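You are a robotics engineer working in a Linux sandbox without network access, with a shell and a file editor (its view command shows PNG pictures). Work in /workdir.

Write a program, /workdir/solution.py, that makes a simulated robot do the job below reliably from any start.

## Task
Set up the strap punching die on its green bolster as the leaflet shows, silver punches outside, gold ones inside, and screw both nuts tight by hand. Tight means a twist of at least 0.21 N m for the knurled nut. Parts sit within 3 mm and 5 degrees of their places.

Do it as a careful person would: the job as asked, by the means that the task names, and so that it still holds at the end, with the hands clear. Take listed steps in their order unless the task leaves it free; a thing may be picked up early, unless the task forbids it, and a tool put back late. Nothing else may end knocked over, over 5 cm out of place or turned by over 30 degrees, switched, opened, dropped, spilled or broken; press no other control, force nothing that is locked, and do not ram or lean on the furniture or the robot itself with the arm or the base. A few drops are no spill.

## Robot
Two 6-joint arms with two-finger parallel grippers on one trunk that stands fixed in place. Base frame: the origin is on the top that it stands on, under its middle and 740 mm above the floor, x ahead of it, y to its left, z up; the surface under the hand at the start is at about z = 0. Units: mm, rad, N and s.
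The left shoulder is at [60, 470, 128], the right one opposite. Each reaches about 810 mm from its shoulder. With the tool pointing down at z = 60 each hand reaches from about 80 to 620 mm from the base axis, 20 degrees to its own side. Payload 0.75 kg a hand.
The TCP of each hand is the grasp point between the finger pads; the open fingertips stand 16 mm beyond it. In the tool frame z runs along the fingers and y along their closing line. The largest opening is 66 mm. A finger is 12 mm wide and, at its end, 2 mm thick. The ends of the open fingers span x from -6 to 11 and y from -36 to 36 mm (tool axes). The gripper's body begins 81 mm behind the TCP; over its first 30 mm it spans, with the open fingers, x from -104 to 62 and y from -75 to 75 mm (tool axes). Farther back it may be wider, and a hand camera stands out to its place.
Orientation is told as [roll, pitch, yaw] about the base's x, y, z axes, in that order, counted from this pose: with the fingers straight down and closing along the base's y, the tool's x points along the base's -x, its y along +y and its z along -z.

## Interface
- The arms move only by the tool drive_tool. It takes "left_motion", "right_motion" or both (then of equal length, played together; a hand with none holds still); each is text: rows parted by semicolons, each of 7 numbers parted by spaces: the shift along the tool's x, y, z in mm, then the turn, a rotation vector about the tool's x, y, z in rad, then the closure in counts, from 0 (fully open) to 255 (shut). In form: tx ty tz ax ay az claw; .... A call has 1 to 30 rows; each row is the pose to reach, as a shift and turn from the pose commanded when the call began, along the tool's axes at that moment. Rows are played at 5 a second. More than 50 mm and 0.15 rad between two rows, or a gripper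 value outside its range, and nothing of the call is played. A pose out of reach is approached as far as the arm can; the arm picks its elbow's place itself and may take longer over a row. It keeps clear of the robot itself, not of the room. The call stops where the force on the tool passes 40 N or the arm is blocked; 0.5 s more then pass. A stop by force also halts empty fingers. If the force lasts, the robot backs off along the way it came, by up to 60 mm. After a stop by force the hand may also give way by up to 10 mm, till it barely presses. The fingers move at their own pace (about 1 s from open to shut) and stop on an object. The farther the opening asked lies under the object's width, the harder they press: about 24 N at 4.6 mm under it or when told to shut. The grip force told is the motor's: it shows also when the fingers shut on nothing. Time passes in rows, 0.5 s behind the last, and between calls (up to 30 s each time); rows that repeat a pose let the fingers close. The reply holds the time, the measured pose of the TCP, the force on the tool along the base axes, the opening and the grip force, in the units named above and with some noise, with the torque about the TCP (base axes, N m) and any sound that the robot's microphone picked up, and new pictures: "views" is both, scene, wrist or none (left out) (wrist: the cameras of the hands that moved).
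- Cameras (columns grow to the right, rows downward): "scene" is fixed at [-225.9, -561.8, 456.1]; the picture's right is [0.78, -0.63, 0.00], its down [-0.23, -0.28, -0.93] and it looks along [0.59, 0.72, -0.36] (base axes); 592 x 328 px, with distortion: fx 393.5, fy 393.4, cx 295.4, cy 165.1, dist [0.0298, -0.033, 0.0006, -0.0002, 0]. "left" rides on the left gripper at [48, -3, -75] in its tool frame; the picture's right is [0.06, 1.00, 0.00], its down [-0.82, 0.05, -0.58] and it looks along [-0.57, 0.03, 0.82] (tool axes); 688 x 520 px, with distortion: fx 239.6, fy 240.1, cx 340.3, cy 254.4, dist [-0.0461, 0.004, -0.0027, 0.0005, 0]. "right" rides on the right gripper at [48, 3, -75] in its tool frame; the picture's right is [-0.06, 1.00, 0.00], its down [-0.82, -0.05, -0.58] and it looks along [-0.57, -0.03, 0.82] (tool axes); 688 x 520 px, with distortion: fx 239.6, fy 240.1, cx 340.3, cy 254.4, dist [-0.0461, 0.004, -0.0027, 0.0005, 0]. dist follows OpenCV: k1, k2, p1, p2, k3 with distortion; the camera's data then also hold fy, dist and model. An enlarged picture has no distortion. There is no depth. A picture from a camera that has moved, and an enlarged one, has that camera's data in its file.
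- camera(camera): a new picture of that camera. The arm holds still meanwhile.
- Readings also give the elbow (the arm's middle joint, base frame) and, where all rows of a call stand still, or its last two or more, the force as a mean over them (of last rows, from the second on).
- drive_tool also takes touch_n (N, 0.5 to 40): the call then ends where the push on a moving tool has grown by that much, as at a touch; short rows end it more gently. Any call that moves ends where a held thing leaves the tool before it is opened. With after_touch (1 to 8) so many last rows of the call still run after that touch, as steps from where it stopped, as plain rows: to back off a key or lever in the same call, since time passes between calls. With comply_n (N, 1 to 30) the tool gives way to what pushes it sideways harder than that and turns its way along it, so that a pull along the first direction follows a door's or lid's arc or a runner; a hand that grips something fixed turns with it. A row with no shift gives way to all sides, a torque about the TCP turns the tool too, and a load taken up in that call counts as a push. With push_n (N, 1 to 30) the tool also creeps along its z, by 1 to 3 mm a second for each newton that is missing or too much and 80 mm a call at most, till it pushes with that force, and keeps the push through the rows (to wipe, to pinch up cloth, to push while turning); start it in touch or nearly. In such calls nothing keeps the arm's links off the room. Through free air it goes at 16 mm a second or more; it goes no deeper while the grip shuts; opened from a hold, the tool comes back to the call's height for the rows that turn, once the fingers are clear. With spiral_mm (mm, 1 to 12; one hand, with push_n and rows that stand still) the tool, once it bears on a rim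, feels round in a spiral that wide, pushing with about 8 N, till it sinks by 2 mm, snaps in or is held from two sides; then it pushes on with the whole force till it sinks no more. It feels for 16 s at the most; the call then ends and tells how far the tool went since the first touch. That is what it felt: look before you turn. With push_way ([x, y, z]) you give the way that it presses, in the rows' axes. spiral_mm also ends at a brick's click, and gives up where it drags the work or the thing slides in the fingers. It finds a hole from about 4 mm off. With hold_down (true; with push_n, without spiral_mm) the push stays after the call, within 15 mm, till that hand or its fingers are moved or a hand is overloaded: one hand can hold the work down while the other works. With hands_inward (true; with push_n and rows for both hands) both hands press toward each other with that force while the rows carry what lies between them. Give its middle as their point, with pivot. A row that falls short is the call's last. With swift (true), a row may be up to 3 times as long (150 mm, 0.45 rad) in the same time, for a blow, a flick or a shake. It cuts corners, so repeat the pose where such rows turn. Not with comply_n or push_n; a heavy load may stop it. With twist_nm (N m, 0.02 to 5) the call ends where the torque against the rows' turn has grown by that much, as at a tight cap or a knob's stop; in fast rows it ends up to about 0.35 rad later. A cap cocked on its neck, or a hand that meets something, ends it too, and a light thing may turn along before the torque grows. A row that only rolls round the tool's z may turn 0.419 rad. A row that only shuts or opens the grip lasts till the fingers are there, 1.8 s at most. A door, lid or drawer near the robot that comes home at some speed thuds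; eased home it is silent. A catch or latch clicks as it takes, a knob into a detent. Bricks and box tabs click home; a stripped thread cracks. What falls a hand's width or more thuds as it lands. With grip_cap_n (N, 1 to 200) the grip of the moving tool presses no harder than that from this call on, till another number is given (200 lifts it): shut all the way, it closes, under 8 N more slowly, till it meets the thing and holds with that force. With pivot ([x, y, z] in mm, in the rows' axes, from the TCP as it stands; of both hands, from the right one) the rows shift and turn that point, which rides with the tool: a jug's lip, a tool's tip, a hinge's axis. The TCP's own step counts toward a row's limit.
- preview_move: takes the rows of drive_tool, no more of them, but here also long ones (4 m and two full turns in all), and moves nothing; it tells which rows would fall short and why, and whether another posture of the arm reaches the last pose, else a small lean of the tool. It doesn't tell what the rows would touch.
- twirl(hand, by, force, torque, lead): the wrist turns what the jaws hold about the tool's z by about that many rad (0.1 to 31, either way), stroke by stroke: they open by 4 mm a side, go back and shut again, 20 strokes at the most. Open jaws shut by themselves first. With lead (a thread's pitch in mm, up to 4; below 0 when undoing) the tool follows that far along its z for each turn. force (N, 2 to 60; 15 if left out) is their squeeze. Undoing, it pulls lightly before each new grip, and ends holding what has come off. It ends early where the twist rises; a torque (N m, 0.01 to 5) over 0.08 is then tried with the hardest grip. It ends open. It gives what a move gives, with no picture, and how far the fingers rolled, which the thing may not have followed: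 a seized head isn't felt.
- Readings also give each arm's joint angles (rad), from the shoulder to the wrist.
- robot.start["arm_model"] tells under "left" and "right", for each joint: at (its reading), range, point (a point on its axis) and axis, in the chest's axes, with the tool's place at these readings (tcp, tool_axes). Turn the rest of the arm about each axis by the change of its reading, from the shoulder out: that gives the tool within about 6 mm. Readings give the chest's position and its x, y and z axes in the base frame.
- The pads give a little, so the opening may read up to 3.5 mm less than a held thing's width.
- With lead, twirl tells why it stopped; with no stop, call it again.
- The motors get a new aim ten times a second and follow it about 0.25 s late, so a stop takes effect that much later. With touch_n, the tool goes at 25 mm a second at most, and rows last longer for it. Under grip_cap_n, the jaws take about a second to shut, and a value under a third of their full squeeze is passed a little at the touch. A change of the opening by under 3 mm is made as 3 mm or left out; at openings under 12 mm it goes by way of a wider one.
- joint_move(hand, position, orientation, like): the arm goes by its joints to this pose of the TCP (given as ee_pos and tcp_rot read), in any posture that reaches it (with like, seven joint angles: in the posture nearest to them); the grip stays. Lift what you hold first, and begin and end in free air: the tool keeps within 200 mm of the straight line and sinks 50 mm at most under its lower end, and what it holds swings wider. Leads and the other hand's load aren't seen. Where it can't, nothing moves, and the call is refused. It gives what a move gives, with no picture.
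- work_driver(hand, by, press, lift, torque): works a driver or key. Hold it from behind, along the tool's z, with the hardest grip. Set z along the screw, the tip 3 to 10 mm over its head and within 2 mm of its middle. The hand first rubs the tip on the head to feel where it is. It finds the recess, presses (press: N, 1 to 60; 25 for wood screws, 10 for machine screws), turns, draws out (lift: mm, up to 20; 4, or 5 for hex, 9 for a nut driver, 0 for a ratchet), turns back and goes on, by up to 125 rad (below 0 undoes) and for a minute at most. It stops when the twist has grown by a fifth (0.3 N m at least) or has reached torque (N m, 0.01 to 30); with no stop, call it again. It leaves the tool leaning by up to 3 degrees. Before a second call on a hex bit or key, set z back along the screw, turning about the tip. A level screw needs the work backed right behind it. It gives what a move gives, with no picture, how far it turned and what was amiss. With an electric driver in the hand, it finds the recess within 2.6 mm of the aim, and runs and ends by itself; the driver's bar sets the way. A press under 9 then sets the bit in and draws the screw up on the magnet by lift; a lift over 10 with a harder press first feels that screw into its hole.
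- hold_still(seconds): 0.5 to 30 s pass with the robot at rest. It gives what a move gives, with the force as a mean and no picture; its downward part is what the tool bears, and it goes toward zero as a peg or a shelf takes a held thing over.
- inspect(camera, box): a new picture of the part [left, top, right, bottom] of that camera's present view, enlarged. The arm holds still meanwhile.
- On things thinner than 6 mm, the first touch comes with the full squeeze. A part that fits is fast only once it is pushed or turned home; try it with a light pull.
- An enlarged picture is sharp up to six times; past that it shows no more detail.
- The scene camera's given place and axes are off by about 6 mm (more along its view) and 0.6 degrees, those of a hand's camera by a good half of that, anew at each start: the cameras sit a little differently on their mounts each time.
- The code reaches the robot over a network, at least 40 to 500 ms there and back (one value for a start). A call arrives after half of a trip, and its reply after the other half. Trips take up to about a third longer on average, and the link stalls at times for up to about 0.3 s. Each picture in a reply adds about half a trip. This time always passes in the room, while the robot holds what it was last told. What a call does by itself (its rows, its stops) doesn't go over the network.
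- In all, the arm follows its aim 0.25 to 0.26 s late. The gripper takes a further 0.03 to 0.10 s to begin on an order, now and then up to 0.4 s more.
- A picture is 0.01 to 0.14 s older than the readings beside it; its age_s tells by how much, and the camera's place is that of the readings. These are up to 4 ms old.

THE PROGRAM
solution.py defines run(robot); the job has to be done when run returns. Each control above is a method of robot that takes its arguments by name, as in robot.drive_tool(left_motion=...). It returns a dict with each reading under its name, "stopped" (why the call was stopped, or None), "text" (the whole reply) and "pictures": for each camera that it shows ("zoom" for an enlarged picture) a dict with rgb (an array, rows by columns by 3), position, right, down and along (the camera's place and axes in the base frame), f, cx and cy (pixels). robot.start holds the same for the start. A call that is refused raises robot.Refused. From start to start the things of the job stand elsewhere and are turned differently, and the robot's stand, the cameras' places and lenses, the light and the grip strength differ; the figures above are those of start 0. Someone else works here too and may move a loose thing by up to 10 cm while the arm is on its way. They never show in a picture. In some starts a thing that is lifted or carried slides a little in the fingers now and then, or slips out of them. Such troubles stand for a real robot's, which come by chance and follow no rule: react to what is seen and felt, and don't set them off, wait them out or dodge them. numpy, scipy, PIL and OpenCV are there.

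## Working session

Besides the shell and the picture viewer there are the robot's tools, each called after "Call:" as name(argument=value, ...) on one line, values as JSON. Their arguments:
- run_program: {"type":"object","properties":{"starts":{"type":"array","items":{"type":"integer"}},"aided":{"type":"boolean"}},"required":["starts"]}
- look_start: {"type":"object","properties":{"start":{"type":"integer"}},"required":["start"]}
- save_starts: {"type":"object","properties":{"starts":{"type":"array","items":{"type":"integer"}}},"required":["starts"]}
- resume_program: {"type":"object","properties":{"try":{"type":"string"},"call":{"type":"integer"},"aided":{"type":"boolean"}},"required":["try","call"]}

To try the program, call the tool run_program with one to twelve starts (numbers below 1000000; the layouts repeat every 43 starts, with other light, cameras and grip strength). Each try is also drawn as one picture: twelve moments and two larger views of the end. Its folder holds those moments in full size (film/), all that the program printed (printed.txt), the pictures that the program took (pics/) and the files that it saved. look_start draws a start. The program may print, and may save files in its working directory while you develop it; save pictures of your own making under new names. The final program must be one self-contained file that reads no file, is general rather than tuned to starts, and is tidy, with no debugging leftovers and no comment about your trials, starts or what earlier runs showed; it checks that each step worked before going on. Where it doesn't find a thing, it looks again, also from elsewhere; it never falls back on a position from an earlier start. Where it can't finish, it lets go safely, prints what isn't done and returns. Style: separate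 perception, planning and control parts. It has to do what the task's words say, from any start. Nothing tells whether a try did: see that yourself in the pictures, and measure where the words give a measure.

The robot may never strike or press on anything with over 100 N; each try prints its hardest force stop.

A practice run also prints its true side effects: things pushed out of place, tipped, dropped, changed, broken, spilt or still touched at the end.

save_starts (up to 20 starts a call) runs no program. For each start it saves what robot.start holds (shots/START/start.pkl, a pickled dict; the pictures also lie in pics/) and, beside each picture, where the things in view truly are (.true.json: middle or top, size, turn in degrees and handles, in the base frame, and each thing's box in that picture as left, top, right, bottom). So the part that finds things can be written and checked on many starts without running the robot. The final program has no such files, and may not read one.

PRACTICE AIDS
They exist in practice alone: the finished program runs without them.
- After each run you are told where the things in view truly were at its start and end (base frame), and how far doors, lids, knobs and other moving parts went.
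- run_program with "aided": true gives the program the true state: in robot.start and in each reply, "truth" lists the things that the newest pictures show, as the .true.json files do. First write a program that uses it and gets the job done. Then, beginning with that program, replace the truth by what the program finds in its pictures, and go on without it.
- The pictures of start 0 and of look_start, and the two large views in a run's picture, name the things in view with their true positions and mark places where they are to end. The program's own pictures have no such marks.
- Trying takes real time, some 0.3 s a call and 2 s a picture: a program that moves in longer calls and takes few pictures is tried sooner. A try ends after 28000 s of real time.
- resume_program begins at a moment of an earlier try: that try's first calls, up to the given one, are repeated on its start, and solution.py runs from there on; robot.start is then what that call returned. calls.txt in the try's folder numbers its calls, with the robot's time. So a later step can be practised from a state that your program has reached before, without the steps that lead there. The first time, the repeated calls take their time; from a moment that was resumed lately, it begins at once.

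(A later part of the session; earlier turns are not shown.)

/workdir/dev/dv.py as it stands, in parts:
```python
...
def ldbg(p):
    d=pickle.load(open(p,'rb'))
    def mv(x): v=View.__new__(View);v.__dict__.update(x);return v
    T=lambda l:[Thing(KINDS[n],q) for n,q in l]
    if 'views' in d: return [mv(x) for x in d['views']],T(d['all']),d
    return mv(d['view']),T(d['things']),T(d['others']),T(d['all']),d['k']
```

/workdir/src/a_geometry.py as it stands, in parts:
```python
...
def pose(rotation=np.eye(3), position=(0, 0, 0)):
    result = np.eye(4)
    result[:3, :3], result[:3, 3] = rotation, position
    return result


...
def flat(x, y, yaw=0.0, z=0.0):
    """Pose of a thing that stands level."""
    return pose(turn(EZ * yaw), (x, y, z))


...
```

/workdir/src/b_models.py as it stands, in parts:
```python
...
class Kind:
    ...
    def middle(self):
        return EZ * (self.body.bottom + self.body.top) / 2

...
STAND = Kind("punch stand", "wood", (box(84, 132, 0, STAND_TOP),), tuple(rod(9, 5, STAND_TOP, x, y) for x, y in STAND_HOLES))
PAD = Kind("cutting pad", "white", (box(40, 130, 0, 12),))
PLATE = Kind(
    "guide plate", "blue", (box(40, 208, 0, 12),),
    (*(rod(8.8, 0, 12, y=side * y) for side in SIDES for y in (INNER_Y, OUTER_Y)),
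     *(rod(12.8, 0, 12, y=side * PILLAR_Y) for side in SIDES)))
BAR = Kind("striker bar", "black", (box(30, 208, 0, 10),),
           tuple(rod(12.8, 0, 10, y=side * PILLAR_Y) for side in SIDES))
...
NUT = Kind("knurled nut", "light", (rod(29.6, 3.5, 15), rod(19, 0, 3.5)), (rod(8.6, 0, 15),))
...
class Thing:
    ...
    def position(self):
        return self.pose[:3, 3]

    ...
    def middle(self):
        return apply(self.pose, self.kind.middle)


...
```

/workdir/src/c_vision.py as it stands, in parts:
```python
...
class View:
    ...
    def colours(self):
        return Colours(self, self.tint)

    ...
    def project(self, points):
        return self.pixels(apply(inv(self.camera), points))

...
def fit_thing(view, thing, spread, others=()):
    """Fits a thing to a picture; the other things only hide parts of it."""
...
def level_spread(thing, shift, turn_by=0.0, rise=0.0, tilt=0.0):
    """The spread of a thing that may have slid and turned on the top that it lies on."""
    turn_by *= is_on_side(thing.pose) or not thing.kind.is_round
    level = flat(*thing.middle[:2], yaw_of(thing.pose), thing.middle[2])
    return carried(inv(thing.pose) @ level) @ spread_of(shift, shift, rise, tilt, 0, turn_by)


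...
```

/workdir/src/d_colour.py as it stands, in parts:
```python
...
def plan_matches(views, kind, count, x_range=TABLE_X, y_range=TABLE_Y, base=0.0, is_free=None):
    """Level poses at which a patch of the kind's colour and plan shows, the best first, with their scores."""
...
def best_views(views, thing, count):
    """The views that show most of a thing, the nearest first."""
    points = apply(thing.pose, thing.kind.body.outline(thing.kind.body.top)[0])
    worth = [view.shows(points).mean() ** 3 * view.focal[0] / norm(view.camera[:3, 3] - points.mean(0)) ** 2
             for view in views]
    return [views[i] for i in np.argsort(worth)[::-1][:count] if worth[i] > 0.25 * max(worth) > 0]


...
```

```bash
cd /workdir; cat src/i_handler.py; cat dev/harness.py; cat dev/dv.py; cat dev/ed.py
```

```text
# ======================================================================================
# Handling parts
# ======================================================================================


class Handler:
    """Takes, carries, fits and screws on parts, watching them through the hand's camera."""

    ENLARGED = (PEG, *PUNCHES, BUSH, SPRING)
    STROKE, PITCH = 2.8, 1.25
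    FULL_TWIST, LEAST_TWIST = 0.32, 0.28

    def __init__(self, hands, planner, scene):
        self.hands, self.planner, self.scene = hands, planner, scene
        self.part = self.hold = self.origin = None

    @property
    def arm(self):
        return self.hands.working

    def closer_look(self, view, kind, point):
        return self.arm.look(view.box_round(point)) if kind in self.ENLARGED else view

    # ---- taking and carrying ---------------------------------------------------------

    def sight(self, part, shift, before=0.0):
        """Corrects a loose part's place from a new picture, in which it has to show about as plainly as before."""
        kind, view = part.kind, self.arm.look()
        fit = fit_thing(view, part, level_spread(part, shift, shift / (30 if kind.is_round else 100), 1.2), self.scene.things)
        trace("pick", view=view, things=[Thing(part.kind, fit.pose)], others=self.scene.things, support=fit.support, clarity=float(fit.clarity), moved=fit.pose[:3, 3] - part.position)
        if fit.clarity < max(least_clarity(kind), 0.62 * before):
            raise Setback(f"the {kind.name} is not where it was")
        part.pose = shifted(fit.pose, EZ * (part.position[2] - fit.pose[2, 3]))
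        return fit

    def reach_for(self, part, stance):
        """Brings the open fingers down round a part; gives the pose aimed at and the part's pose as seen from there."""
        grip = inv(part.pose) @ stance.tool
        arm = self.hands.go(stance.hand, shifted(stance.tool, EZ * 70))
        fit = self.sight(part, 4)
        arm.set_opening(stance.opening)
        arm.glide(shifted(part.pose @ grip, EZ * 30))
        arm.settle()
        fit = self.sight(part, 1.5, fit.clarity)
        tool = fit.pose @ grip
        arm.glide(tool, 12)
        trace("down", miss=arm.tool[:3, 3] - tool[:3, 3])
        return tool, self.sight(part, 1.5, fit.clarity).pose

    def grasp(self, part, stance):
        tool, seen = self.reach_for(part, stance)
        self.arm.move_fingers(0)
        trace("grip", opening=self.arm.opening, miss=self.arm.tool[:3, 3] - tool[:3, 3])
        self.part, self.origin = part, part.pose
        self.hold = squared_up(part.kind, inv(self.arm.tool) @ seen)
        if not self.holding():
            self.part = None
            raise Setback(f"the fingers did not close on the {part.kind.name}")
        return tool

    def grips(self, kind, hold):
        return abs(self.arm.opening - grip_width(kind, hold) + 1.2) < 3

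    def holding(self):
        return self.part is not None and self.grips(self.part.kind, self.hold)

    def check_hold(self):
        """Finds how the part sits in the hand now; returns a whole picture of that moment."""
        kind, view = self.part.kind, self.arm.look()
        if not self.holding():
            raise Setback(f"the {kind.name} has slipped out of the fingers")
        close = self.closer_look(view, kind, apply(view.tool @ self.hold, EZ * kind.body.top / 2))
        error = sighting_error(close, kind, self.hold)
        fit = fit_in_hand(close, kind, shifted(self.hold, error), self.scene.others(self.part))
        hold = shifted(inv(close.tool) @ fit.pose, -error)
        trace("hand", view=close, things=[Thing(kind, fit.pose)], support=fit.support, sought=fit.sought, hold=None,
              change=to_six(pose(position=-PADS) @ hold @ inv(self.hold) @ pose(position=PADS)) * [1, 1, 1, 57, 57, 57])
        if fit.support > 0.4:
            self.hold = hold
        self.part.pose = view.tool @ self.hold
        return view

    def pick_up(self, part, stance):
        rise = self.scene.source(part).rise
        tool = self.grasp(part, stance)
        self.arm.glide(shifted(tool, EZ * rise), 10)
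        self.check_hold()

    def carry_over(self, station, height):
        """Carries the part to above a station, in a stance that suits the way it sits in the hand."""
        kind, heights = self.part.kind, self.scene.heights(self.part)
        stances = (self.planner.stance(self.arm.hand, kind, replace(station, drop=station.drop + extra), self.hold, heights, False)
                   for extra in (0, 2, 4, 7))
        stance = next(filter(None, stances), None)
        if stance is None:
            raise Setback(f"the {kind.name} sits too askew in the hand")
        self.arm.travel(shifted(stance.tool, EZ * height), heights, thing_points(Thing(kind, self.hold), 8.0))
        return stance

    def tool_for(self, frame, stance):
        """The tool's pose that brings the held part to a pose, as near to the stance as the part's symmetry allows."""
        planned = inv(frame) @ stance.tool @ self.hold
        spin = np.arctan2(planned[1, 0] - planned[0, 1], planned[0, 0] + planned[1, 1])
        spin = spin if self.part.kind.is_round else np.pi * round(spin / np.pi)
        return frame @ flat(0, 0, spin) @ inv(self.hold)

    def has_swung(self, stance):
        return norm(to_six(inv(stance.hold) @ self.hold) / (8, 8, 8, 0.1, 0.1, 1)) > 1

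    def release(self, opening, rise=45.0):
        self.arm.move_fingers(opening)
        self.part = None
        self.arm.glide(shifted(self.arm.tool, EZ * rise), 15)

    def leave_near(self, station, opening):
        self.part.pose = shifted(station.pose, (self.arm.tool @ self.hold - station.pose)[:3, 3] * (1, 1, 0))
        self.release(opening)

    def set_down(self, station):
        for _ in range(3):
            stance = self.carry_over(station, 20)
            self.check_hold()
            if not self.has_swung(stance):
                break
        self.arm.glide(shifted(self.tool_for(station.pose, stance), EZ * (stance.drop - 3)), 6)
        self.leave_near(station, stance.opening)

    def drag(self, part, leg):
        tool = self.grasp(part, leg.take)
        self.arm.glide(shifted(tool, leg.leave.tool[:3, 3] - leg.take.tool[:3, 3] + EZ), 6)
        self.leave_near(leg.end, leg.leave.opening)

    def deliver(self, station):
        if station.seat:
            self.insert(station.seat)
        else:
            self.set_down(station)

    # ---- fitting parts ---------------------------------------------------------------

    def seat_in_view(self, view, seat):
        """The seat's pose as this view has it; a punch goes by the guide plate."""
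        things = self.scene.things
        base = fit_thing(view, seat.base, spread_of(1, 1, 0.8, 0.003, 0.003, 0.004), things).pose
        shown = [Thing(seat.base.kind, base)]
        if seat.base.kind is BOLSTER and seat.kind in PUNCHES:
            plate = fit_thing(view, Thing(PLATE, base @ flat(0, 0, 0, PLATE_HEIGHT)), spread_of(0.7, 0.7, yaw=0.006),
                              [thing for thing in things if thing.kind is not PLATE])
            base = plate.pose @ flat(0, 0, 0, -PLATE_HEIGHT)
            shown.append(Thing(PLATE, plate.pose))
        trace("seat", view=view, things=shown, others=things, off=seat.frame(base)[:3, 3] - seat.frame()[:3, 3])
        return seat.frame(base)

    def hover(self, tool):
        self.arm.steady(self.arm.raised(self.arm.kinematics.inverse(tool), HOVER))

    def line_up(self, seat, stance, aim_off):
        """Hovers until the part, lowered by the shoulder alone, would meet its seat's entry; False if it swings."""
        arm, kind = self.arm, seat.kind
        for attempt in range(8):
            frame = self.seat_in_view(self.check_hold(), seat)
            if self.has_swung(stance):
                return False
            entry = frame @ flat(*aim_off, 0, seat.travel)
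            goal = self.tool_for(entry, stance)
            landing = arm.kinematics.forward(arm.raised(arm.angles, entry[2, 3] - self.part.position[2]))
            miss = to_six(inv(goal @ self.hold) @ landing @ self.hold)
            error = norm(miss[:2]) + (0 if kind.is_round else abs(miss[5]) * kind.body.half_y * 0.7)
            trace("line", error=error, miss=miss * [1, 1, 1, 57, 57, 57], dq=(arm.aim - arm.angles) * 1000)
            if error < seat.slack * (1 + 0.1 * attempt) and norm(miss[3:5]) < 0.03:
                break
            arm.learn(0.4)
            self.hover(goal)
        return True

    def try_entry(self, seat):
        """Dips the part toward its seat; gives the seat's pose if it has gone in, else how far beside it it landed."""
        arm, above = self.arm, self.arm.aim
        for extra in (HOVER + 7, 6):
            arm.dip(extra)
            frame = self.seat_in_view(self.check_hold(), seat)
            offset = inv(frame) @ self.part.pose
            depth = seat.depth(offset)
            trace("dip", depth=-99.0 if depth is None else depth, at=offset[:3, 3], tilt=np.degrees(tilt_of(offset)), force=arm.reading[arm.hand + "_force"])
            if depth is None:
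                break
            if depth > 2.5:
                return frame, None
        arm.follow([(arm.aim + above) / 2, above])
        arm.steady()
        return None, offset[:2, 3]

    def enter(self, seat):
        """Starts the held part into its seat; gives the stance and the seat's pose.

        Each miss shifts the aim the other way, and later tries also feel round the spot.
        """
        stance, aim_off = None, np.zeros(2)
        for attempt in range(9):
            if stance is None or self.has_swung(stance):
                stance = self.carry_over(seat.station, seat.station.rise + 3)
                self.hover(shifted(stance.tool, EZ * seat.travel))
                self.arm.learn()
                self.arm.steady()
            feeler = turn(EZ * 2.4 * attempt)[:2, 0] * (attempt >= 3)
            if self.line_up(seat, stance, aim_off + feeler):
                frame, miss = self.try_entry(seat)
                if miss is None:
                    return stance, frame
                aim_off = np.clip(aim_off - 0.7 * np.clip(miss - feeler, -1.5, 1.5), -2, 2)
        raise Setback(f"the {seat.kind.name} would not go into place")

    def insert(self, seat):
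        stance, frame = self.enter(seat)
        tool = self.tool_for(shifted(frame, EZ * (stance.drop - 3)), stance)
        self.arm.glide(tool, 8)
        trace("home", miss=self.arm.tool[:3, 3] - tool[:3, 3], force=self.arm.reading[self.arm.hand + "_force"])
        self.part.pose = shifted(seat.frame(), EZ * seat.drop * (seat.kind is NUT))
        self.release(stance.opening, max(45, seat.travel))

    def confirm(self, seat, part):
        """Takes a part for seated once it shows there."""
        self.arm.move_fingers(FULL_OPENING)
        kind, view = part.kind, self.arm.look()
        frame = self.seat_in_view(view, seat)
        view = self.closer_look(view, kind, apply(frame, EZ * kind.body.top))
        fit = fit_over_seat(view, kind, frame, seat.travel, self.scene.others(part))
        trace("check", view=view, things=[Thing(kind, fit.pose)], others=self.scene.things, support=fit.support, clarity=float(fit.clarity),
              off=to_six(inv(frame) @ fit.pose) * [1, 1, 1, 57, 57, 57])
        if fit.clarity < least_clarity(kind) or not seat.is_home(inv(frame) @ fit.pose):
            raise Setback(f"the {kind.name} does not show in its place")
        seat.part, part.pose = part, seat.frame()

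    # ---- screwing --------------------------------------------------------------------

    def regrip(self, nut, seat):
        """Opens, turns back, centres the hand on the nut and grips it again; gives the nut's height over its seat."""
        arm, hold = self.arm, hold_on(NUT)
        arm.move_fingers(grip_width(NUT, hold) + 20)
        if norm((arm.tool - nut.pose)[:2, 3]) > 7 or arm.roll_to(-self.STROKE):
            raise Setback("the hand has got off the knurled nut")
        view, frame = arm.look(), seat.frame()
        guess = Thing(NUT, shifted(frame, EZ * (nut.position[2] - frame[2, 3] - 1)))
        fit = fit_thing(view, guess, spread_of(1.2, 1.2, 1.5, 0.01, 0.01), self.scene.others(nut))
        trace("nut", view=view, things=[Thing(NUT, fit.pose)], support=fit.support, at=fit.pose[:3, 3] - frame[:3, 3])
        if fit.support < 0.45:
            raise Setback("the knurled nut has not stayed on its stud")
        gap = np.clip(fit.pose[2, 3] - frame[2, 3], 0, seat.travel)
        nut.pose = flat(*fit.pose[:2, 3], yaw_of(arm.kinematics.forward(arm.aim) @ hold), frame[2, 3] + gap)
        goal = nut.pose @ inv(hold)
        for _ in range(3):
            trace("miss", miss=(goal - arm.tool)[:3, 3])
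            if norm((goal - arm.tool)[:3, 3] * (1, 1, 0.6)) < 1.3:
                break
            arm.steady(arm.kinematics.inverse(goal))
            arm.learn(0.4)
        arm.move_fingers(0)
        if not self.grips(NUT, hold):
            raise Setback("the fingers did not close on the knurled nut")
        return gap

    def tighten(self):
        """Turns on in small steps until the wrist holds the full twist; gives the greatest twist that it held."""
        arm, twists = self.arm, [0.0]
        while len(twists) < 36 and np.mean(twists[-2:]) < self.FULL_TWIST:
            arm.roll_to(arm.aim[5] + 0.02)
            trace("twist", twist=arm.twist, lag=(arm.aim[5] - arm.angles[5]) * 1000, roll=arm.angles[5] * 1000, at=arm.tool[:3, 3], w=arm.opening)
            twists.append(arm.twist)
        return np.convolve(twists, (0.5, 0.5)).max()

    def screw_down(self, nut, seat, stance):
        """Runs a nut that sits on its stud down stroke by stroke, and tightens it."""
        self.reach_for(nut, stance)
        arm, stopped, twists = self.arm, None, []
        for _ in range(30):
            gap = self.regrip(nut, seat)
            if stopped:
                twists.append(self.tighten())
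                if max(twists) >= (self.FULL_TWIST if len(twists) < 3 else self.LEAST_TWIST):
                    break
            else:
                arm.dip(self.PITCH * (2.5 if gap > 5 else 1))
            stopped = arm.roll_to(self.STROKE, 0.4 if gap > 4 else 0.19, twist_nm=0.15)
            trace("stroke", stopped=stopped, roll=arm.angles[5], at=arm.tool[:3, 3], twist=arm.twist)
        else:
            raise Setback("the knurled nut would not come tight")
        self.release(grip_width(NUT, stance.hold) + 20)
        arm.anchor()
        if gap > 3.5:
            raise Setback("the knurled nut has jammed above its place")
        seat.part, nut.pose = nut, seat.frame()

    # ---- getting out of trouble ------------------------------------------------------

    def lift_clear(self, rise):
        arm = self.arm
        arm.glide(shifted(arm.kinematics.forward(arm.aim), EZ * rise), 10)
        arm.anchor()

    def put_aside(self, choice):
        """Leaves the held part in one of the easiest places, another for each choice."""
        part, kind, planner = self.part, self.part.kind, self.planner
        part.pose = self.arm.tool @ self.hold
        self.lift_clear(self.scene.source(part).rise)
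        self.check_hold()
        heights = self.scene.heights(part)
        stops = planner.upright_stops(kind, self.scene.loose(STAND), heights)
        stops += planner.side_stops(kind, heights) if kind.is_round else [Station(self.origin)]
        stops = planner.places_aside(self.arm.hand, kind, self.hold, stops, heights)[:3]
        if stops and choice < 4:
            self.deliver(stops[choice % len(stops)])
        else:
            self.lay_down()

    def lay_down(self):
        """Lowers the held part onto a clear patch of the table just as it hangs, and lets go."""
        arm, part = self.arm, self.part
        heights = self.scene.heights(part)
        load = thing_points(Thing(part.kind, self.hold), 4.0)
        lowest = apply(arm.tool, np.vstack([load, gripper_points(FULL_OPENING)]))[:, 2].min()
        spots = self.planner.turning_spots(heights) if part.kind.is_round else [self.origin]
        shift = min((spot[:3, 3] - part.middle for spot in spots), key=norm, default=np.zeros(3))
        tool = shifted(arm.tool, np.r_[shift[:2], 1 - lowest])
        arm.travel(shifted(tool, EZ * 20), heights, load)
        arm.glide(tool, 6)
        self.release(min(arm.opening + 12, FULL_OPENING))

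    def free_hand(self, choice):
        """Ends with the working hand empty and in free air."""
        if self.holding():
            self.put_aside(choice)
        self.part = None
        self.arm.move_fingers(min(self.arm.opening + 14, FULL_OPENING))
        self.lift_clear(np.clip(190 - self.arm.tool[2, 3], 1, 70))
import zlib,glob,pickle,time,traceback,os
np.set_printoptions(precision=2,suppress=True,linewidth=200)
DEV=dict(n=0,job=None,clock=0,truth={})
def _dots(v,things,others):
    k=2;im=cv2.resize(np.ascontiguousarray(v.rgb[...,::-1]).astype(np.uint8),None,fx=k,fy=k,interpolation=cv2.INTER_CUBIC);eye=v.camera[:3,3]
    for t in things:
        P=apply(t.pose,kind_edges(t.kind,apply(inv(t.pose),eye)).points);P=P[v.shows(P)]
        if len(P): P=P[in_sight(P,eye,list(things)+[o for o in others if norm(o.position-t.position)>6 or o.kind is not t.kind])]
        for u in v.project(P): cv2.circle(im,tuple(int(a) for a in ((u+.5)*k-.5)*16),12,(255,0,255),-1,cv2.LINE_AA,4)
    return im
def _vd(v): return {a:b for a,b in v.__dict__.items() if a!='colours'}
def _td(ts): return [(t.kind.name,t.pose.copy()) for t in ts]
def trace(tag,view=None,things=(),others=(),views=None,**k):
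    DEV['n']+=1;n=DEV['n']
    f=lambda x:'%.2f'%x if isinstance(x,float) else str(x)
    with open('trace.txt','a') as o: o.write('%d c%d t%.0f %s '%(n,DEV.get('calls',0),DEV['clock'],tag)+' '.join(a+'='+f(b) for a,b in k.items())+'\n')
    if view is not None:
        pickle.dump(dict(view=_vd(view),things=_td(things),others=_td(others),all=_td(DEV['job'].scene.things),k=k),open('dbg_%03d_%s.pkl'%(n,tag),'wb'))
    if views is not None: pickle.dump(dict(views=[_vd(v) for v in views],all=_td(DEV['job'].scene.things),values=DEV['job'].scout.calibration.values,bg=DEV['job'].scene.background),open('dbg_%03d_%s.pkl'%(n,tag),'wb'))
    if tag=='plan':
        j=DEV['job'];sc=j.scene;st=dict(things=_td(sc.things),bg=sc.background,fx=sc.fixtures,values=j.scout.calibration.values,working=j.hands.working.hand,seats=[sc.things.index(s.part) if s.part in sc.things else None for s in sc.seats],arms={h:{a:getattr(x,a) for a in('claw','tint','bias','command','aim')} for h,x in j.hands.arms.items()},start={a:b for a,b in DEV['start'].items() if a!='pictures'})
        open('state_%d.pkl'%DEV.get('calls',0),'wb').write(zlib.compress(pickle.dumps(st),1))
class Spy:
    def __init__(s,r): s.r=r;s.start=r.start;s.Refused=r.Refused
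    def __getattr__(s,n):
        def f(**k):
            DEV['calls']=DEV.get('calls',0)+1
            r=getattr(s.r,n)(**k);DEV['clock']=r.get('clock',DEV['clock'])
            with open('replies.txt','a') as o: o.write('== %d %s %s\n%s\n'%(DEV['calls'],n,{a:(b if len(str(b))<80 else '..') for a,b in k.items()},r['text'][:1500]))
            return r
        return f
KINDS={k.name:k for k in(BOLSTER,STAND,PAD,PLATE,BAR,BUSH,SPRING,NUT,PEG,GOLD_PUNCH,SILVER_PUNCH)}
def _mv(x): v=View.__new__(View);v.__dict__.update(x);return v
def restore(robot,path,first=None):
    st=pickle.loads(zlib.decompress(open(path,'rb').read()));spy=Spy(robot);spy.start=DEV['start']={**st['start'],**robot.start,'arm_model':st['start']['arm_model']};j=DEV['job']=Job(spy);DEV['calls']=int(path.split('_')[-1][:-4]);sc=j.scene
    sc.things=[Thing(KINDS[n],p) for n,p in st['things']];sc.bolster.pose=sc.things[0].pose;sc.things[0]=sc.bolster;sc.background=st['bg'];sc.fixtures=st['fx'];j.scout.calibration.values=st['values'];j.hands.working=j.hands.arms[st['working']]
    for s,i in zip(sc.seats,st['seats']): s.part=None if i is None else sc.things[i]
    for h,x in j.hands.arms.items(): x.__dict__.update(st['arms'][h])
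    j.scout.first_views=[_mv(x) for x in pickle.load(open(sorted(glob.glob((first or os.path.dirname(path))+'/dbg_*_survey.pkl'))[0],'rb'))['views']]
    return j
def run(robot):
    t0=time.time()
    try:
        if RESUME: restore(robot,RESUME).assemble()
        else: DEV['start']=robot.start;DEV['job']=Job(Spy(robot));DEV['job'].run()
    except Exception as e: print(repr(e) if isinstance(e,Setback) else traceback.format_exc()[-500:])
    import resource;print('real %.0f s, cpu %.0f s, %d MB'%(time.time()-t0,time.process_time(),resource.getrusage(0).ru_maxrss/1024))
RESUME=None
Job.MOST_SETBACKS=5
import sys,glob,pickle,time
sys.path.insert(0,'/workdir/dev')
for _f in sorted(glob.glob('/workdir/src/*.py')): exec(compile(open(_f).read(),_f,'exec'))
from mont import mont
np.set_printoptions(precision=2,suppress=True,linewidth=190)
def rtool(r,h): return pose(Rotation.from_euler('xyz',r[h+'_tcp_rot']).as_matrix()@TOOL_DOWN,r[h+'_ee_pos'])
def kins(s): return {h:Kinematics(s['arm_model'][h],s['chest position']) for h in HANDS}
def mkview(r,h,K,pic=None): T=rtool(r,h);return View(pic or r['pictures'][h],h,K[h].inverse(T),T,r[h+'_grip_width'])
def logviews(path):
    log=pickle.load(open(path,'rb'));K=kins(log[0][2]);last=dict(log[0][2]);vs=[];tr={}
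    for n,k,r in log:
        last.update(r)
        for t in r.get('truth',[]):
            if not any(norm(np.array(t['centre'])-o['centre'])<5 for o in tr.setdefault(t['name'],[])): tr[t['name']].append(t)
        for c,p in r.get('pictures',{}).items():
            h=k.get('camera') if c=='zoom' else c
            if h in HANDS: vs.append(mkview(last,h,K,p))
    return vs,K,tr
def dots(v,P,im=None,k=2,col=(0,0,255),r=1.0):
    if im is None: im=cv2.resize(v.rgb[...,::-1],None,fx=k,fy=k,interpolation=cv2.INTER_CUBIC)
    for u in v.project(P):
        if abs(u).max()<3000: cv2.circle(im,tuple(int(a) for a in ((u+.5)*k-.5)*16),int(r*14),col,-1,cv2.LINE_AA,4)
    return im
def show(v,things,im=None,k=2,col=(0,0,255),others=()):
    eye=v.camera[:3,3]
    for t in things:
        P=apply(t.pose,kind_edges(t.kind,apply(inv(t.pose),eye)).points);P=P[v.shows(P)];P=P[in_sight(P,eye,list(things)+list(others))];im=dots(v,P,im,k,col)
    return im
def loadcal(d):
    vs,K,tr=logviews(d+'/log.pkl');c=pickle.load(open(d+'/cal.pkl','rb'));C=Calibration(K);C.values=c['values'];[setattr(v,'tint',c['tints'][v.hand]) for v in vs];return [C.correct(v) for v in vs],C,c['tints'],tr
PAL=dict(table=(120,120,120),white=(255,255,255),black=(90,0,90),green=(0,200,0),blue=(255,0,0),red=(0,0,255),wood=(0,80,150),gold=(0,255,255))
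def classim(c):
    im=np.zeros(c.maps['red'].shape+(3,))
    for k,col in PAL.items(): m=c.maps[k][...,None]/255;im=im*(1-m)+m*col
    return im.astype(np.uint8)
KINDS={k.name:k for k in(BOLSTER,STAND,PAD,PLATE,BAR,BUSH,SPRING,NUT,PEG,GOLD_PUNCH,SILVER_PUNCH)}
def ldbg(p):
    d=pickle.load(open(p,'rb'))
    def mv(x): v=View.__new__(View);v.__dict__.update(x);return v
    T=lambda l:[Thing(KINDS[n],q) for n,q in l]
    if 'views' in d: return [mv(x) for x in d['views']],T(d['all']),d
    return mv(d['view']),T(d['things']),T(d['others']),T(d['all']),d['k']
def sub(p,a,b):
    p='/workdir/'+p;s=open(p).read();assert s.count(a)==1,(p,a,s.count(a));open(p,'w').write(s.replace(a,b))
def between(p,a,b,new):
    p='/workdir/'+p;s=open(p).read();i=s.index(a);j=s.index(b,i) if b else len(s);open(p,'w').write(s[:i]+new+s[j:])
```

```bash
cd /workdir; grep -E "found kind=knurled|setback|plan kind=(knurled|screw)|lead |exam" runs/019_start39/trace.txt | cut -c1-220 | head -50; echo; grep -E "setback|plan kind=.*bar" runs/019_start24/trace.txt | cut -c1-220; echo runs/019_start24/state_* | tr ' ' '\n' | tail -12; echo runs/019_start39/dbg*survey*
```

```text
13 c58 t111 found kind=knurled nut scores=[(0.67, 169, -261), (0.31, 29, -355), (0.27, 40, 357), (0.27, 329, 317)]
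268 c440 t732 plan kind=knurled nut y=-88.00 cost=0.42 to=[311.38 -94.97 100.  ] drag=False tilts=[0. 0.] how=('right', 0)
282 c460 t767 plan kind=screw nut y=-88.00 cost=0.01 how=right
318 c527 t906 plan kind=knurled nut y=88.00 cost=5.21 to=[310.44  81.02 100.  ] drag=False tilts=[0. 0.] how=('right', 24)
319 c529 t913 setback what=the right arm did not arrive: it fell short
327 c558 t952 found kind=knurled nut scores=[(0.39, 52, 363), (0.25, 24, -360), (0.24, 21, 363)]
329 c565 t970 exam clarity=0.13 at=[ 55.23 357.63  14.8 ] tilt=90.00
330 c565 t970 exam clarity=0.13 at=[ 55.23 357.63  14.8 ] tilt=90.00
331 c576 t989 exam clarity=0.16 at=[312.48  85.82 109.25] tilt=0.00
332 c576 t989 exam clarity=0.16 at=[312.48  85.82 109.25] tilt=0.00
333 c576 t989 exam clarity=0.16 at=[312.48  85.82 109.25] tilt=0.00
334 c576 t989 lead clarity=0.26 new=0.07 at=[ 299. -567.    6.] tilt=180.00
335 c576 t989 lead clarity=0.18 new=0.07 at=[  40. -364.   15.] tilt=90.00
336 c576 t989 lead clarity=0.68 new=0.13 at=[ 145. -120.    9.] tilt=0.00
337 c576 t989 lead clarity=0.20 new=0.07 at=[  25. -365.   15.] tilt=90.00
338 c576 t989 lead clarity=0.26 new=0.05 at=[ 481. -494.   15.] tilt=90.00
339 c576 t989 lead clarity=0.19 new=0.04 at=[ 26. 368.  15.] tilt=90.00
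340 c576 t989 lead clarity=0.23 new=0.13 at=[310.  89. 106.] tilt=180.00
341 c576 t989 lead clarity=0.25 new=0.07 at=[524. 119.  15.] tilt=90.00
342 c576 t989 lead clarity=0.22 new=0.08 at=[509. -25.  15.] tilt=90.00
343 c576 t989 lead clarity=0.34 new=0.04 at=[ 564. -229.   15.] tilt=90.00
344 c576 t989 lead clarity=0.28 new=0.06 at=[279.  37.  37.] tilt=90.00
345 c576 t989 lead clarity=0.34 new=0.17 at=[276. -39.  37.] tilt=90.00
346 c591 t1041 exam clarity=0.27 at=[281.74 -31.35  36.8 ] tilt=90.00
347 c591 t1041 exam clarity=0.27 at=[281.74 -31.35  36.8 ] tilt=90.00
348 c591 t1041 exam clarity=0.27 at=[281.74 -31.35  36.8 ] tilt=90.00
349 c603 t1065 exam clarity=0.18 at=[314.53  92.59 114.8 ] tilt=90.00
350 c603 t1065 exam clarity=0.18 at=[314.53  92.59 114.8 ] tilt=90.00
351 c603 t1065 exam clarity=0.18 at=[314.53  92.59 114.8 ] tilt=90.00
352 c618 t1096 exam clarity=0.66 at=[ 144.3  -119.27    9.25] tilt=0.00
353 c618 t1096 exam clarity=0.66 at=[ 144.3  -119.27    9.25] tilt=0.00
354 c618 t1096 exam clarity=0.66 at=[ 144.3  -119.27    9.25] tilt=0.00
355 c618 t1096 plan kind=knurled nut y=88.00 cost=1.21 to=[310.44  81.02 100.  ] drag=False tilts=[0. 0.] how=('left', 11)
375 c646 t1154 plan kind=screw nut y=88.00 cost=0.01 how=left

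279 c442 t730 plan kind=striker bar y=0 cost=inf to=None drag=False tilts=None how=None
280 c442 t730 setback what=the striker bar cannot be reached
294 c478 t790 plan kind=striker bar y=0 cost=inf to=None drag=False tilts=None how=None
295 c478 t790 setback what=the striker bar cannot be reached
309 c513 t852 plan kind=striker bar y=0 cost=inf to=None drag=False tilts=None how=None
310 c513 t852 setback what=the striker bar cannot be reached
324 c549 t915 plan kind=striker bar y=0 cost=inf to=None drag=False tilts=None how=None
325 c549 t915 setback what=the striker bar cannot be reached
339 c584 t975 plan kind=striker bar y=0 cost=20.99 to=[447.74 -88.61   0.67] drag=True tilts=[0. 0.] how=('right', 0)
345 c596 t998 plan kind=striker bar y=0 cost=0.57 to=[318.9  -8.6  90. ] drag=False tilts=[0. 0.] how=('right', 0)
runs/019_start24/state_442.pkl
runs/019_start24/state_478.pkl
runs/019_start24/state_513.pkl
runs/019_start24/state_549.pkl
runs/019_start24/state_58.pkl
runs/019_start24/state_584.pkl
runs/019_start24/state_596.pkl
runs/019_start24/state_622.pkl
runs/019_start24/state_644.pkl
runs/019_start24/state_718.pkl
runs/019_start24/state_746.pkl
runs/019_start24/state_87.pkl
runs/019_start39/dbg_014_survey.pkl runs/019_start39/dbg_328_survey.pkl
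```

```bash
cd /workdir; cat > dev/t20.py <<'E'
exec(open('/workdir/dev/dv.py').read())
vs,ths,d=ldbg('/workdir/runs/019_start39/dbg_014_survey.pkl')
print([(t.kind.name,t.position.round().tolist()) for t in ths if t.kind in(NUT,STAND,PLATE,PAD,BAR)])
for s,f in plan_matches(vs,NUT,12): print(round(s,2),f[:3,3])
nut=Thing(NUT,flat(145,-120))
ims=[]
for v in best_views(vs,nut,4):
    u=v.project(nut.middle[None])[0].astype(int);h=24
    cr=lambda im:cv2.resize(im[max(u[1]-h,0):u[1]+h,max(u[0]-h,0):u[0]+h],(240,240),interpolation=cv2.INTER_NEAREST)
    ims.append(np.vstack([cr(v.rgb[...,::-1])]+[cr(np.dstack([v.colours.maps[k]]*3)) for k in (NUT.colour,'plain')]))
    fit=fit_thing(v,nut,level_spread(nut,2.5,0.035),[]);print(fit.support,fit.clarity,fit.pose[:3,3])
cv2.imwrite('/tmp/m.png',np.hstack(ims));print(NUT.colour)
E
rm -f /tmp/m.png; python3 dev/t20.py; cat src/b_models.py | sed -n 95,180p
```

```text
[('punch stand', [329.0, -237.0, 0.0]), ('guide plate', [447.0, 87.0, 0.0]), ('cutting pad', [280.0, 321.0, 0.0]), ('striker bar', [460.0, -168.0, 0.0]), ('knurled nut', [169.0, -262.0, 0.0]), ('knurled nut', [30.0, -355.0, 0.0])]
0.56 [  25. -359.    0.]
0.54 [ 38.5 364.    0. ]
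0.47 [  22. -620.    0.]
0.43 [  26.5 -582.5    0. ]
0.39 [ 169.  -261.5    0. ]
0.37 [ 25.  602.5   0. ]
0.35 [331. 319.   0.]
0.33 [ 449.5 -263.     0. ]
0.33 [ 145. -119.    0.]
0.33 [455.5 -78.5   0. ]
0.31 [265.  356.5   0. ]
0.27 [19.   2.5  0. ]
0.8275862068965517 0.59709644 [ 145.83 -119.76    0.  ]
1.0 0.70707315 [ 144.7  -119.31    0.  ]
1.0 0.7317642 [ 144.49 -119.4     0.  ]
0.8275862068965517 0.56019115 [ 144.86 -118.8     0.  ]
light
     *(rod(12, BOLSTER_TOP, PILLAR_TOP, y=side * PILLAR_Y) for side in SIDES),
     *(rod(8, PILLAR_TOP, STUD_TOP, y=side * PILLAR_Y) for side in SIDES)),
    (box(41.2, 131.2, POCKET_FLOOR, BOLSTER_TOP), *(rod(8.6, 8, BOLSTER_TOP, x, y) for x, y in PEG_HOLES)),
    (box(16.3, 110.3, BOLSTER_TOP, BOLSTER_TOP, x=-37),))
STAND = Kind("punch stand", "wood", (box(84, 132, 0, STAND_TOP),), tuple(rod(9, 5, STAND_TOP, x, y) for x, y in STAND_HOLES))
PAD = Kind("cutting pad", "white", (box(40, 130, 0, 12),))
PLATE = Kind(
    "guide plate", "blue", (box(40, 208, 0, 12),),
    (*(rod(8.8, 0, 12, y=side * y) for side in SIDES for y in (INNER_Y, OUTER_Y)),
     *(rod(12.8, 0, 12, y=side * PILLAR_Y) for side in SIDES)))
BAR = Kind("striker bar", "black", (box(30, 208, 0, 10),),
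           tuple(rod(12.8, 0, 10, y=side * PILLAR_Y) for side in SIDES))
BUSH = Kind("spacer bush", "gold", (rod(24, 0, 16),), (rod(12.8, 0, 16),))
SPRING = Kind("die spring", "red", (rod(25, 0, 40),), (rod(13.6, 0, 40),))
NUT = Kind("knurled nut", "light", (rod(29.6, 3.5, 15), rod(19, 0, 3.5)), (rod(8.6, 0, 15),))
PEG = Kind("gauge peg", "gold", (rod(16, 14, 30, fillet=1.7), rod(8, 0, 14, taper=0.5, point=0.5)))
GOLD_PUNCH = Kind("gold punch", "gold", (rod(14, 39, 57, chamfer=1), rod(8, 6.5, 39), rod(3, 0, 6.5)))
SILVER_PUNCH = Kind("silver punch", "steel", (rod(14, 39, 57, chamfer=1), rod(8, 0, 39, taper=1.5, point=6)))
PUNCHES = (GOLD_PUNCH, SILVER_PUNCH)
EMPTY_HOLE = Kind("empty hole", "black", (), (rod(9, 5, STAND_TOP),))


def depth_in_stand(kind):
    """The height of a peg's or punch's lower end when it hangs in the stand by its head."""
    return STAND_TOP - kind.body.bottom


@dataclass(eq=False)
class Thing:
    kind: Kind
    pose: np.ndarray

    @property
    def position(self):
        return self.pose[:3, 3]

    @property
    def middle(self):
        return apply(self.pose, self.kind.middle)


def face_points(x_range, y_range, z, spacing):
    xs, ys = (np.linspace(*span, int(abs(span[1] - span[0]) / spacing) + 2) for span in (x_range, y_range))
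    return np.stack(np.meshgrid(xs, ys, [z]), -1).reshape(-1, 3)


@functools.lru_cache(maxsize=None)
def surface_points(prism, spacing):
    """Points on a prism's two ends and its flank."""
    plan = face_points((prism.x - prism.half_x, prism.x + prism.half_x),
                       (prism.y - prism.half_y, prism.y + prism.half_y), 0, spacing)
    ends = plan[prism.plan_distance(plan) < 0.3]
    heights = np.linspace(prism.bottom, prism.top, int((prism.top - prism.bottom) / spacing) + 2)
    return np.vstack([ends + EZ * prism.bottom, ends + EZ * prism.top, *(prism.outline(z)[0] for z in heights)])


def thing_points(thing, spacing):
    return apply(thing.pose, np.vstack([surface_points(solid, spacing) for solid in thing.kind.solids]))


def is_upright(frame):
    return tilt_of(frame) < 0.6


def is_on_side(frame):
    return abs(frame[2, 2]) < 0.6


def tipped(kind, angle):
    """The pose of a part that lies tipped by an angle, over the spot under its middle."""
    thing = Thing(kind, pose(turn(EX * angle)))
    return shifted(thing.pose, -np.r_[thing.middle[:2], thing_points(thing, 4.0)[:, 2].min()])


def side_poses(kind, step):
    """A round part on its side, pointing every way; a punch's head outweighs its shank too little to lift it."""
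    side = tipped(kind, 0.09 * (kind in PUNCHES) - np.pi / 2)
    return [flat(0, 0, yaw) @ side for yaw in np.arange(0, np.pi * (1 + (len(kind.solids) > 1)) - 0.01, step)]


def resting_poses(kind):
    """The ways a part may lie on a level top after a fall; a long one may have its ends on other things."""
    if not kind.is_round:
        return [pose(turn(EX * (one - other) / 2 / kind.body.half_y), EZ * (one + other) / 2)
                for one, other in itertools.product((0, 12, 24), repeat=2)]
    return [np.eye(4)] + [tipped(kind, np.pi)] * (len(kind.solids) > 1) + side_poses(kind, np.pi / 8)
```

View /tmp/m.png

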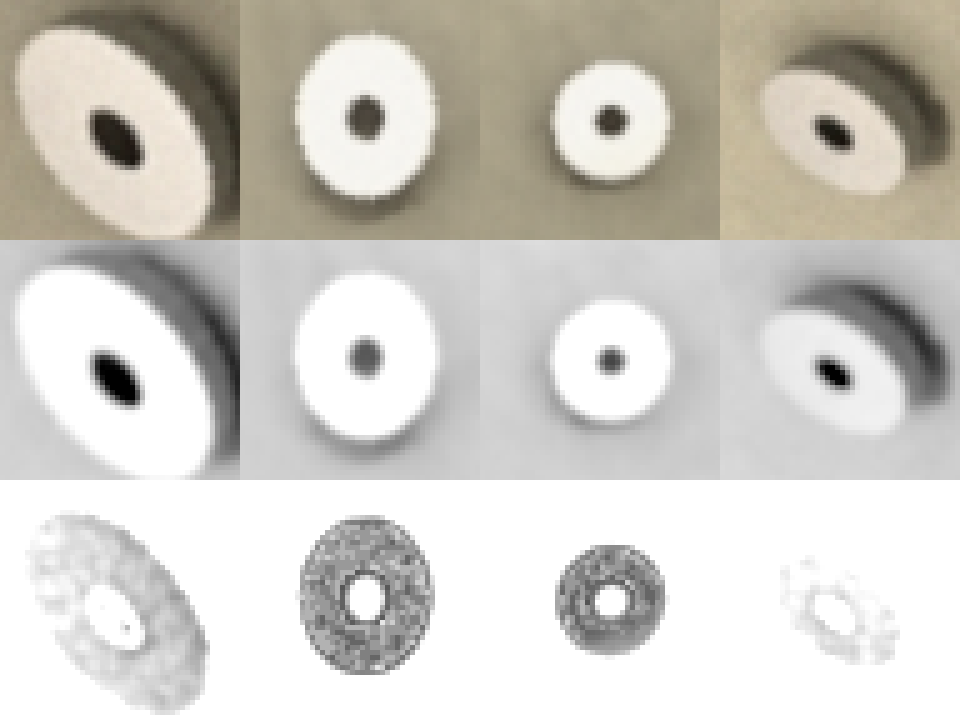

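```bash
cd /workdir; python3 - <<'E'
import glob,os
for d in sorted(glob.glob('runs/*')):
    f=sorted(glob.glob(d+'/dbg_*_survey.pkl'))
    if f: print(d,os.path.basename(f[0]),len(f),end=' | ')
E
cat dev/t15.py | head -40; du -sh runs; df -h /workdir | tail -1
```

```text
runs/008_start2 dbg_007_survey.pkl 1 | runs/008_start7 dbg_007_survey.pkl 1 | runs/010_start2 dbg_102_survey.pkl 3 | runs/012_start2 dbg_106_survey.pkl 1 | runs/013_start2 dbg_091_survey.pkl 2 | runs/014_start1 dbg_014_survey.pkl 1 | runs/014_start18 dbg_014_survey.pkl 5 | runs/014_start4 dbg_014_survey.pkl 1 | runs/014_start5 dbg_014_survey.pkl 1 | runs/014_start7 dbg_014_survey.pkl 2 | runs/015_start0 dbg_014_survey.pkl 4 | runs/015_start1 dbg_014_survey.pkl 2 | runs/015_start3 dbg_014_survey.pkl 1 | runs/015_start4 dbg_014_survey.pkl 1 | runs/015_start5 dbg_014_survey.pkl 1 | runs/015_start7 dbg_014_survey.pkl 5 | runs/016_start2 dbg_008_survey.pkl 2 | runs/016_start6 dbg_014_survey.pkl 2 | runs/016_start8 dbg_014_survey.pkl 2 | runs/016_start9 dbg_014_survey.pkl 2 | runs/017_start0 dbg_014_survey.pkl 1 | runs/017_start2 dbg_014_survey.pkl 2 | runs/017_start6 dbg_014_survey.pkl 4 | runs/017_start7 dbg_014_survey.pkl 2 | runs/017_start8 dbg_014_survey.pkl 3 | runs/017_start9 dbg_014_survey.pkl 5 | runs/018_start16 dbg_014_survey.pkl 13 | runs/018_start17 dbg_014_survey.pkl 3 | runs/018_start19 dbg_014_survey.pkl 7 | runs/018_start20 dbg_014_survey.pkl 11 | runs/018_start21 dbg_014_survey.pkl 10 | runs/018_start22 dbg_014_survey.pkl 5 | runs/019_start23 dbg_014_survey.pkl 2 | runs/019_start24 dbg_014_survey.pkl 5 | runs/019_start26 dbg_014_survey.pkl 2 | runs/019_start27 dbg_014_survey.pkl 2 | runs/019_start38 dbg_014_survey.pkl 1 | runs/019_start39 dbg_014_survey.pkl 2 | exec(open('/workdir/dev/dv.py').read())
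# offline planner test on the dropped parts of run 016
s=pickle.load(open(glob.glob('shots/*/start.pkl')[0],'rb'));K=kins(s);P=Planner(K)
print([[np.isfinite(P.strain(h,t)) and int(np.degrees(yaw_of(t@pose(TOOL_DOWN)))) for t in P.survey_poses(h,v)] for h in HANDS for v in range(3)])
for d in sorted(glob.glob('runs/016_start*')):
    fs=sorted(glob.glob(d+'/dbg_*_survey.pkl'));v0,_,d0=ldbg(fs[0]);vs,al,dd=ldbg(fs[-1])
    sc=Scene();sc.bolster.pose=al[0].pose;sc.fixtures=fixture_heights(v0,[k.shoulder for k in K.values()]);sc.take_stock(vs)
    print(d,[t.kind.name for t in sc.things])
    for kind in (SILVER_PUNCH,PEG,GOLD_PUNCH,SPRING,BUSH,NUT):
        n=2-len(sc.loose(kind))
        if n<=0: continue
        t0=time.time();L=stray_leads(vs,v0,kind,sc.things,sc.is_free);t1=time.time()
        for g in L[:n]:
            part=Thing(kind,g[0]);sc.things.append(part);sc.map_clutter(vs);seat=[s for s in sc.seats if s.kind is kind][0];out=[];t2=time.time()
            for i in range(4):
                leg=P.route(kind,sc.source(part),seat,sc.loose(STAND),sc.heights(part))
                if leg.take is None: out.append('none');break
                out.append('%s c%.1f lean %d>%d to %s tilt %d%s'%(leg.take.hand[0],leg.cost,np.degrees(np.arccos(-leg.take.tool[2,2])),np.degrees(np.arccos(-leg.leave.tool[2,2])),leg.end.pose[:3,3].round(),np.degrees(tilt_of(leg.end.pose)),' seat' if leg.end.seat else ''))
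                if leg.end.seat is seat: break
                part.pose=leg.end.pose
            part.pose=g[0]
            print('  ',kind.name,len(L),part.middle.round(),int(np.degrees(tilt_of(g[0]))),'%.0fs %.0fs'%(t1-t0,time.time()-t2),' | '.join(out))
14G	runs
/dev/vda        252G   16G   66G  20% /
```

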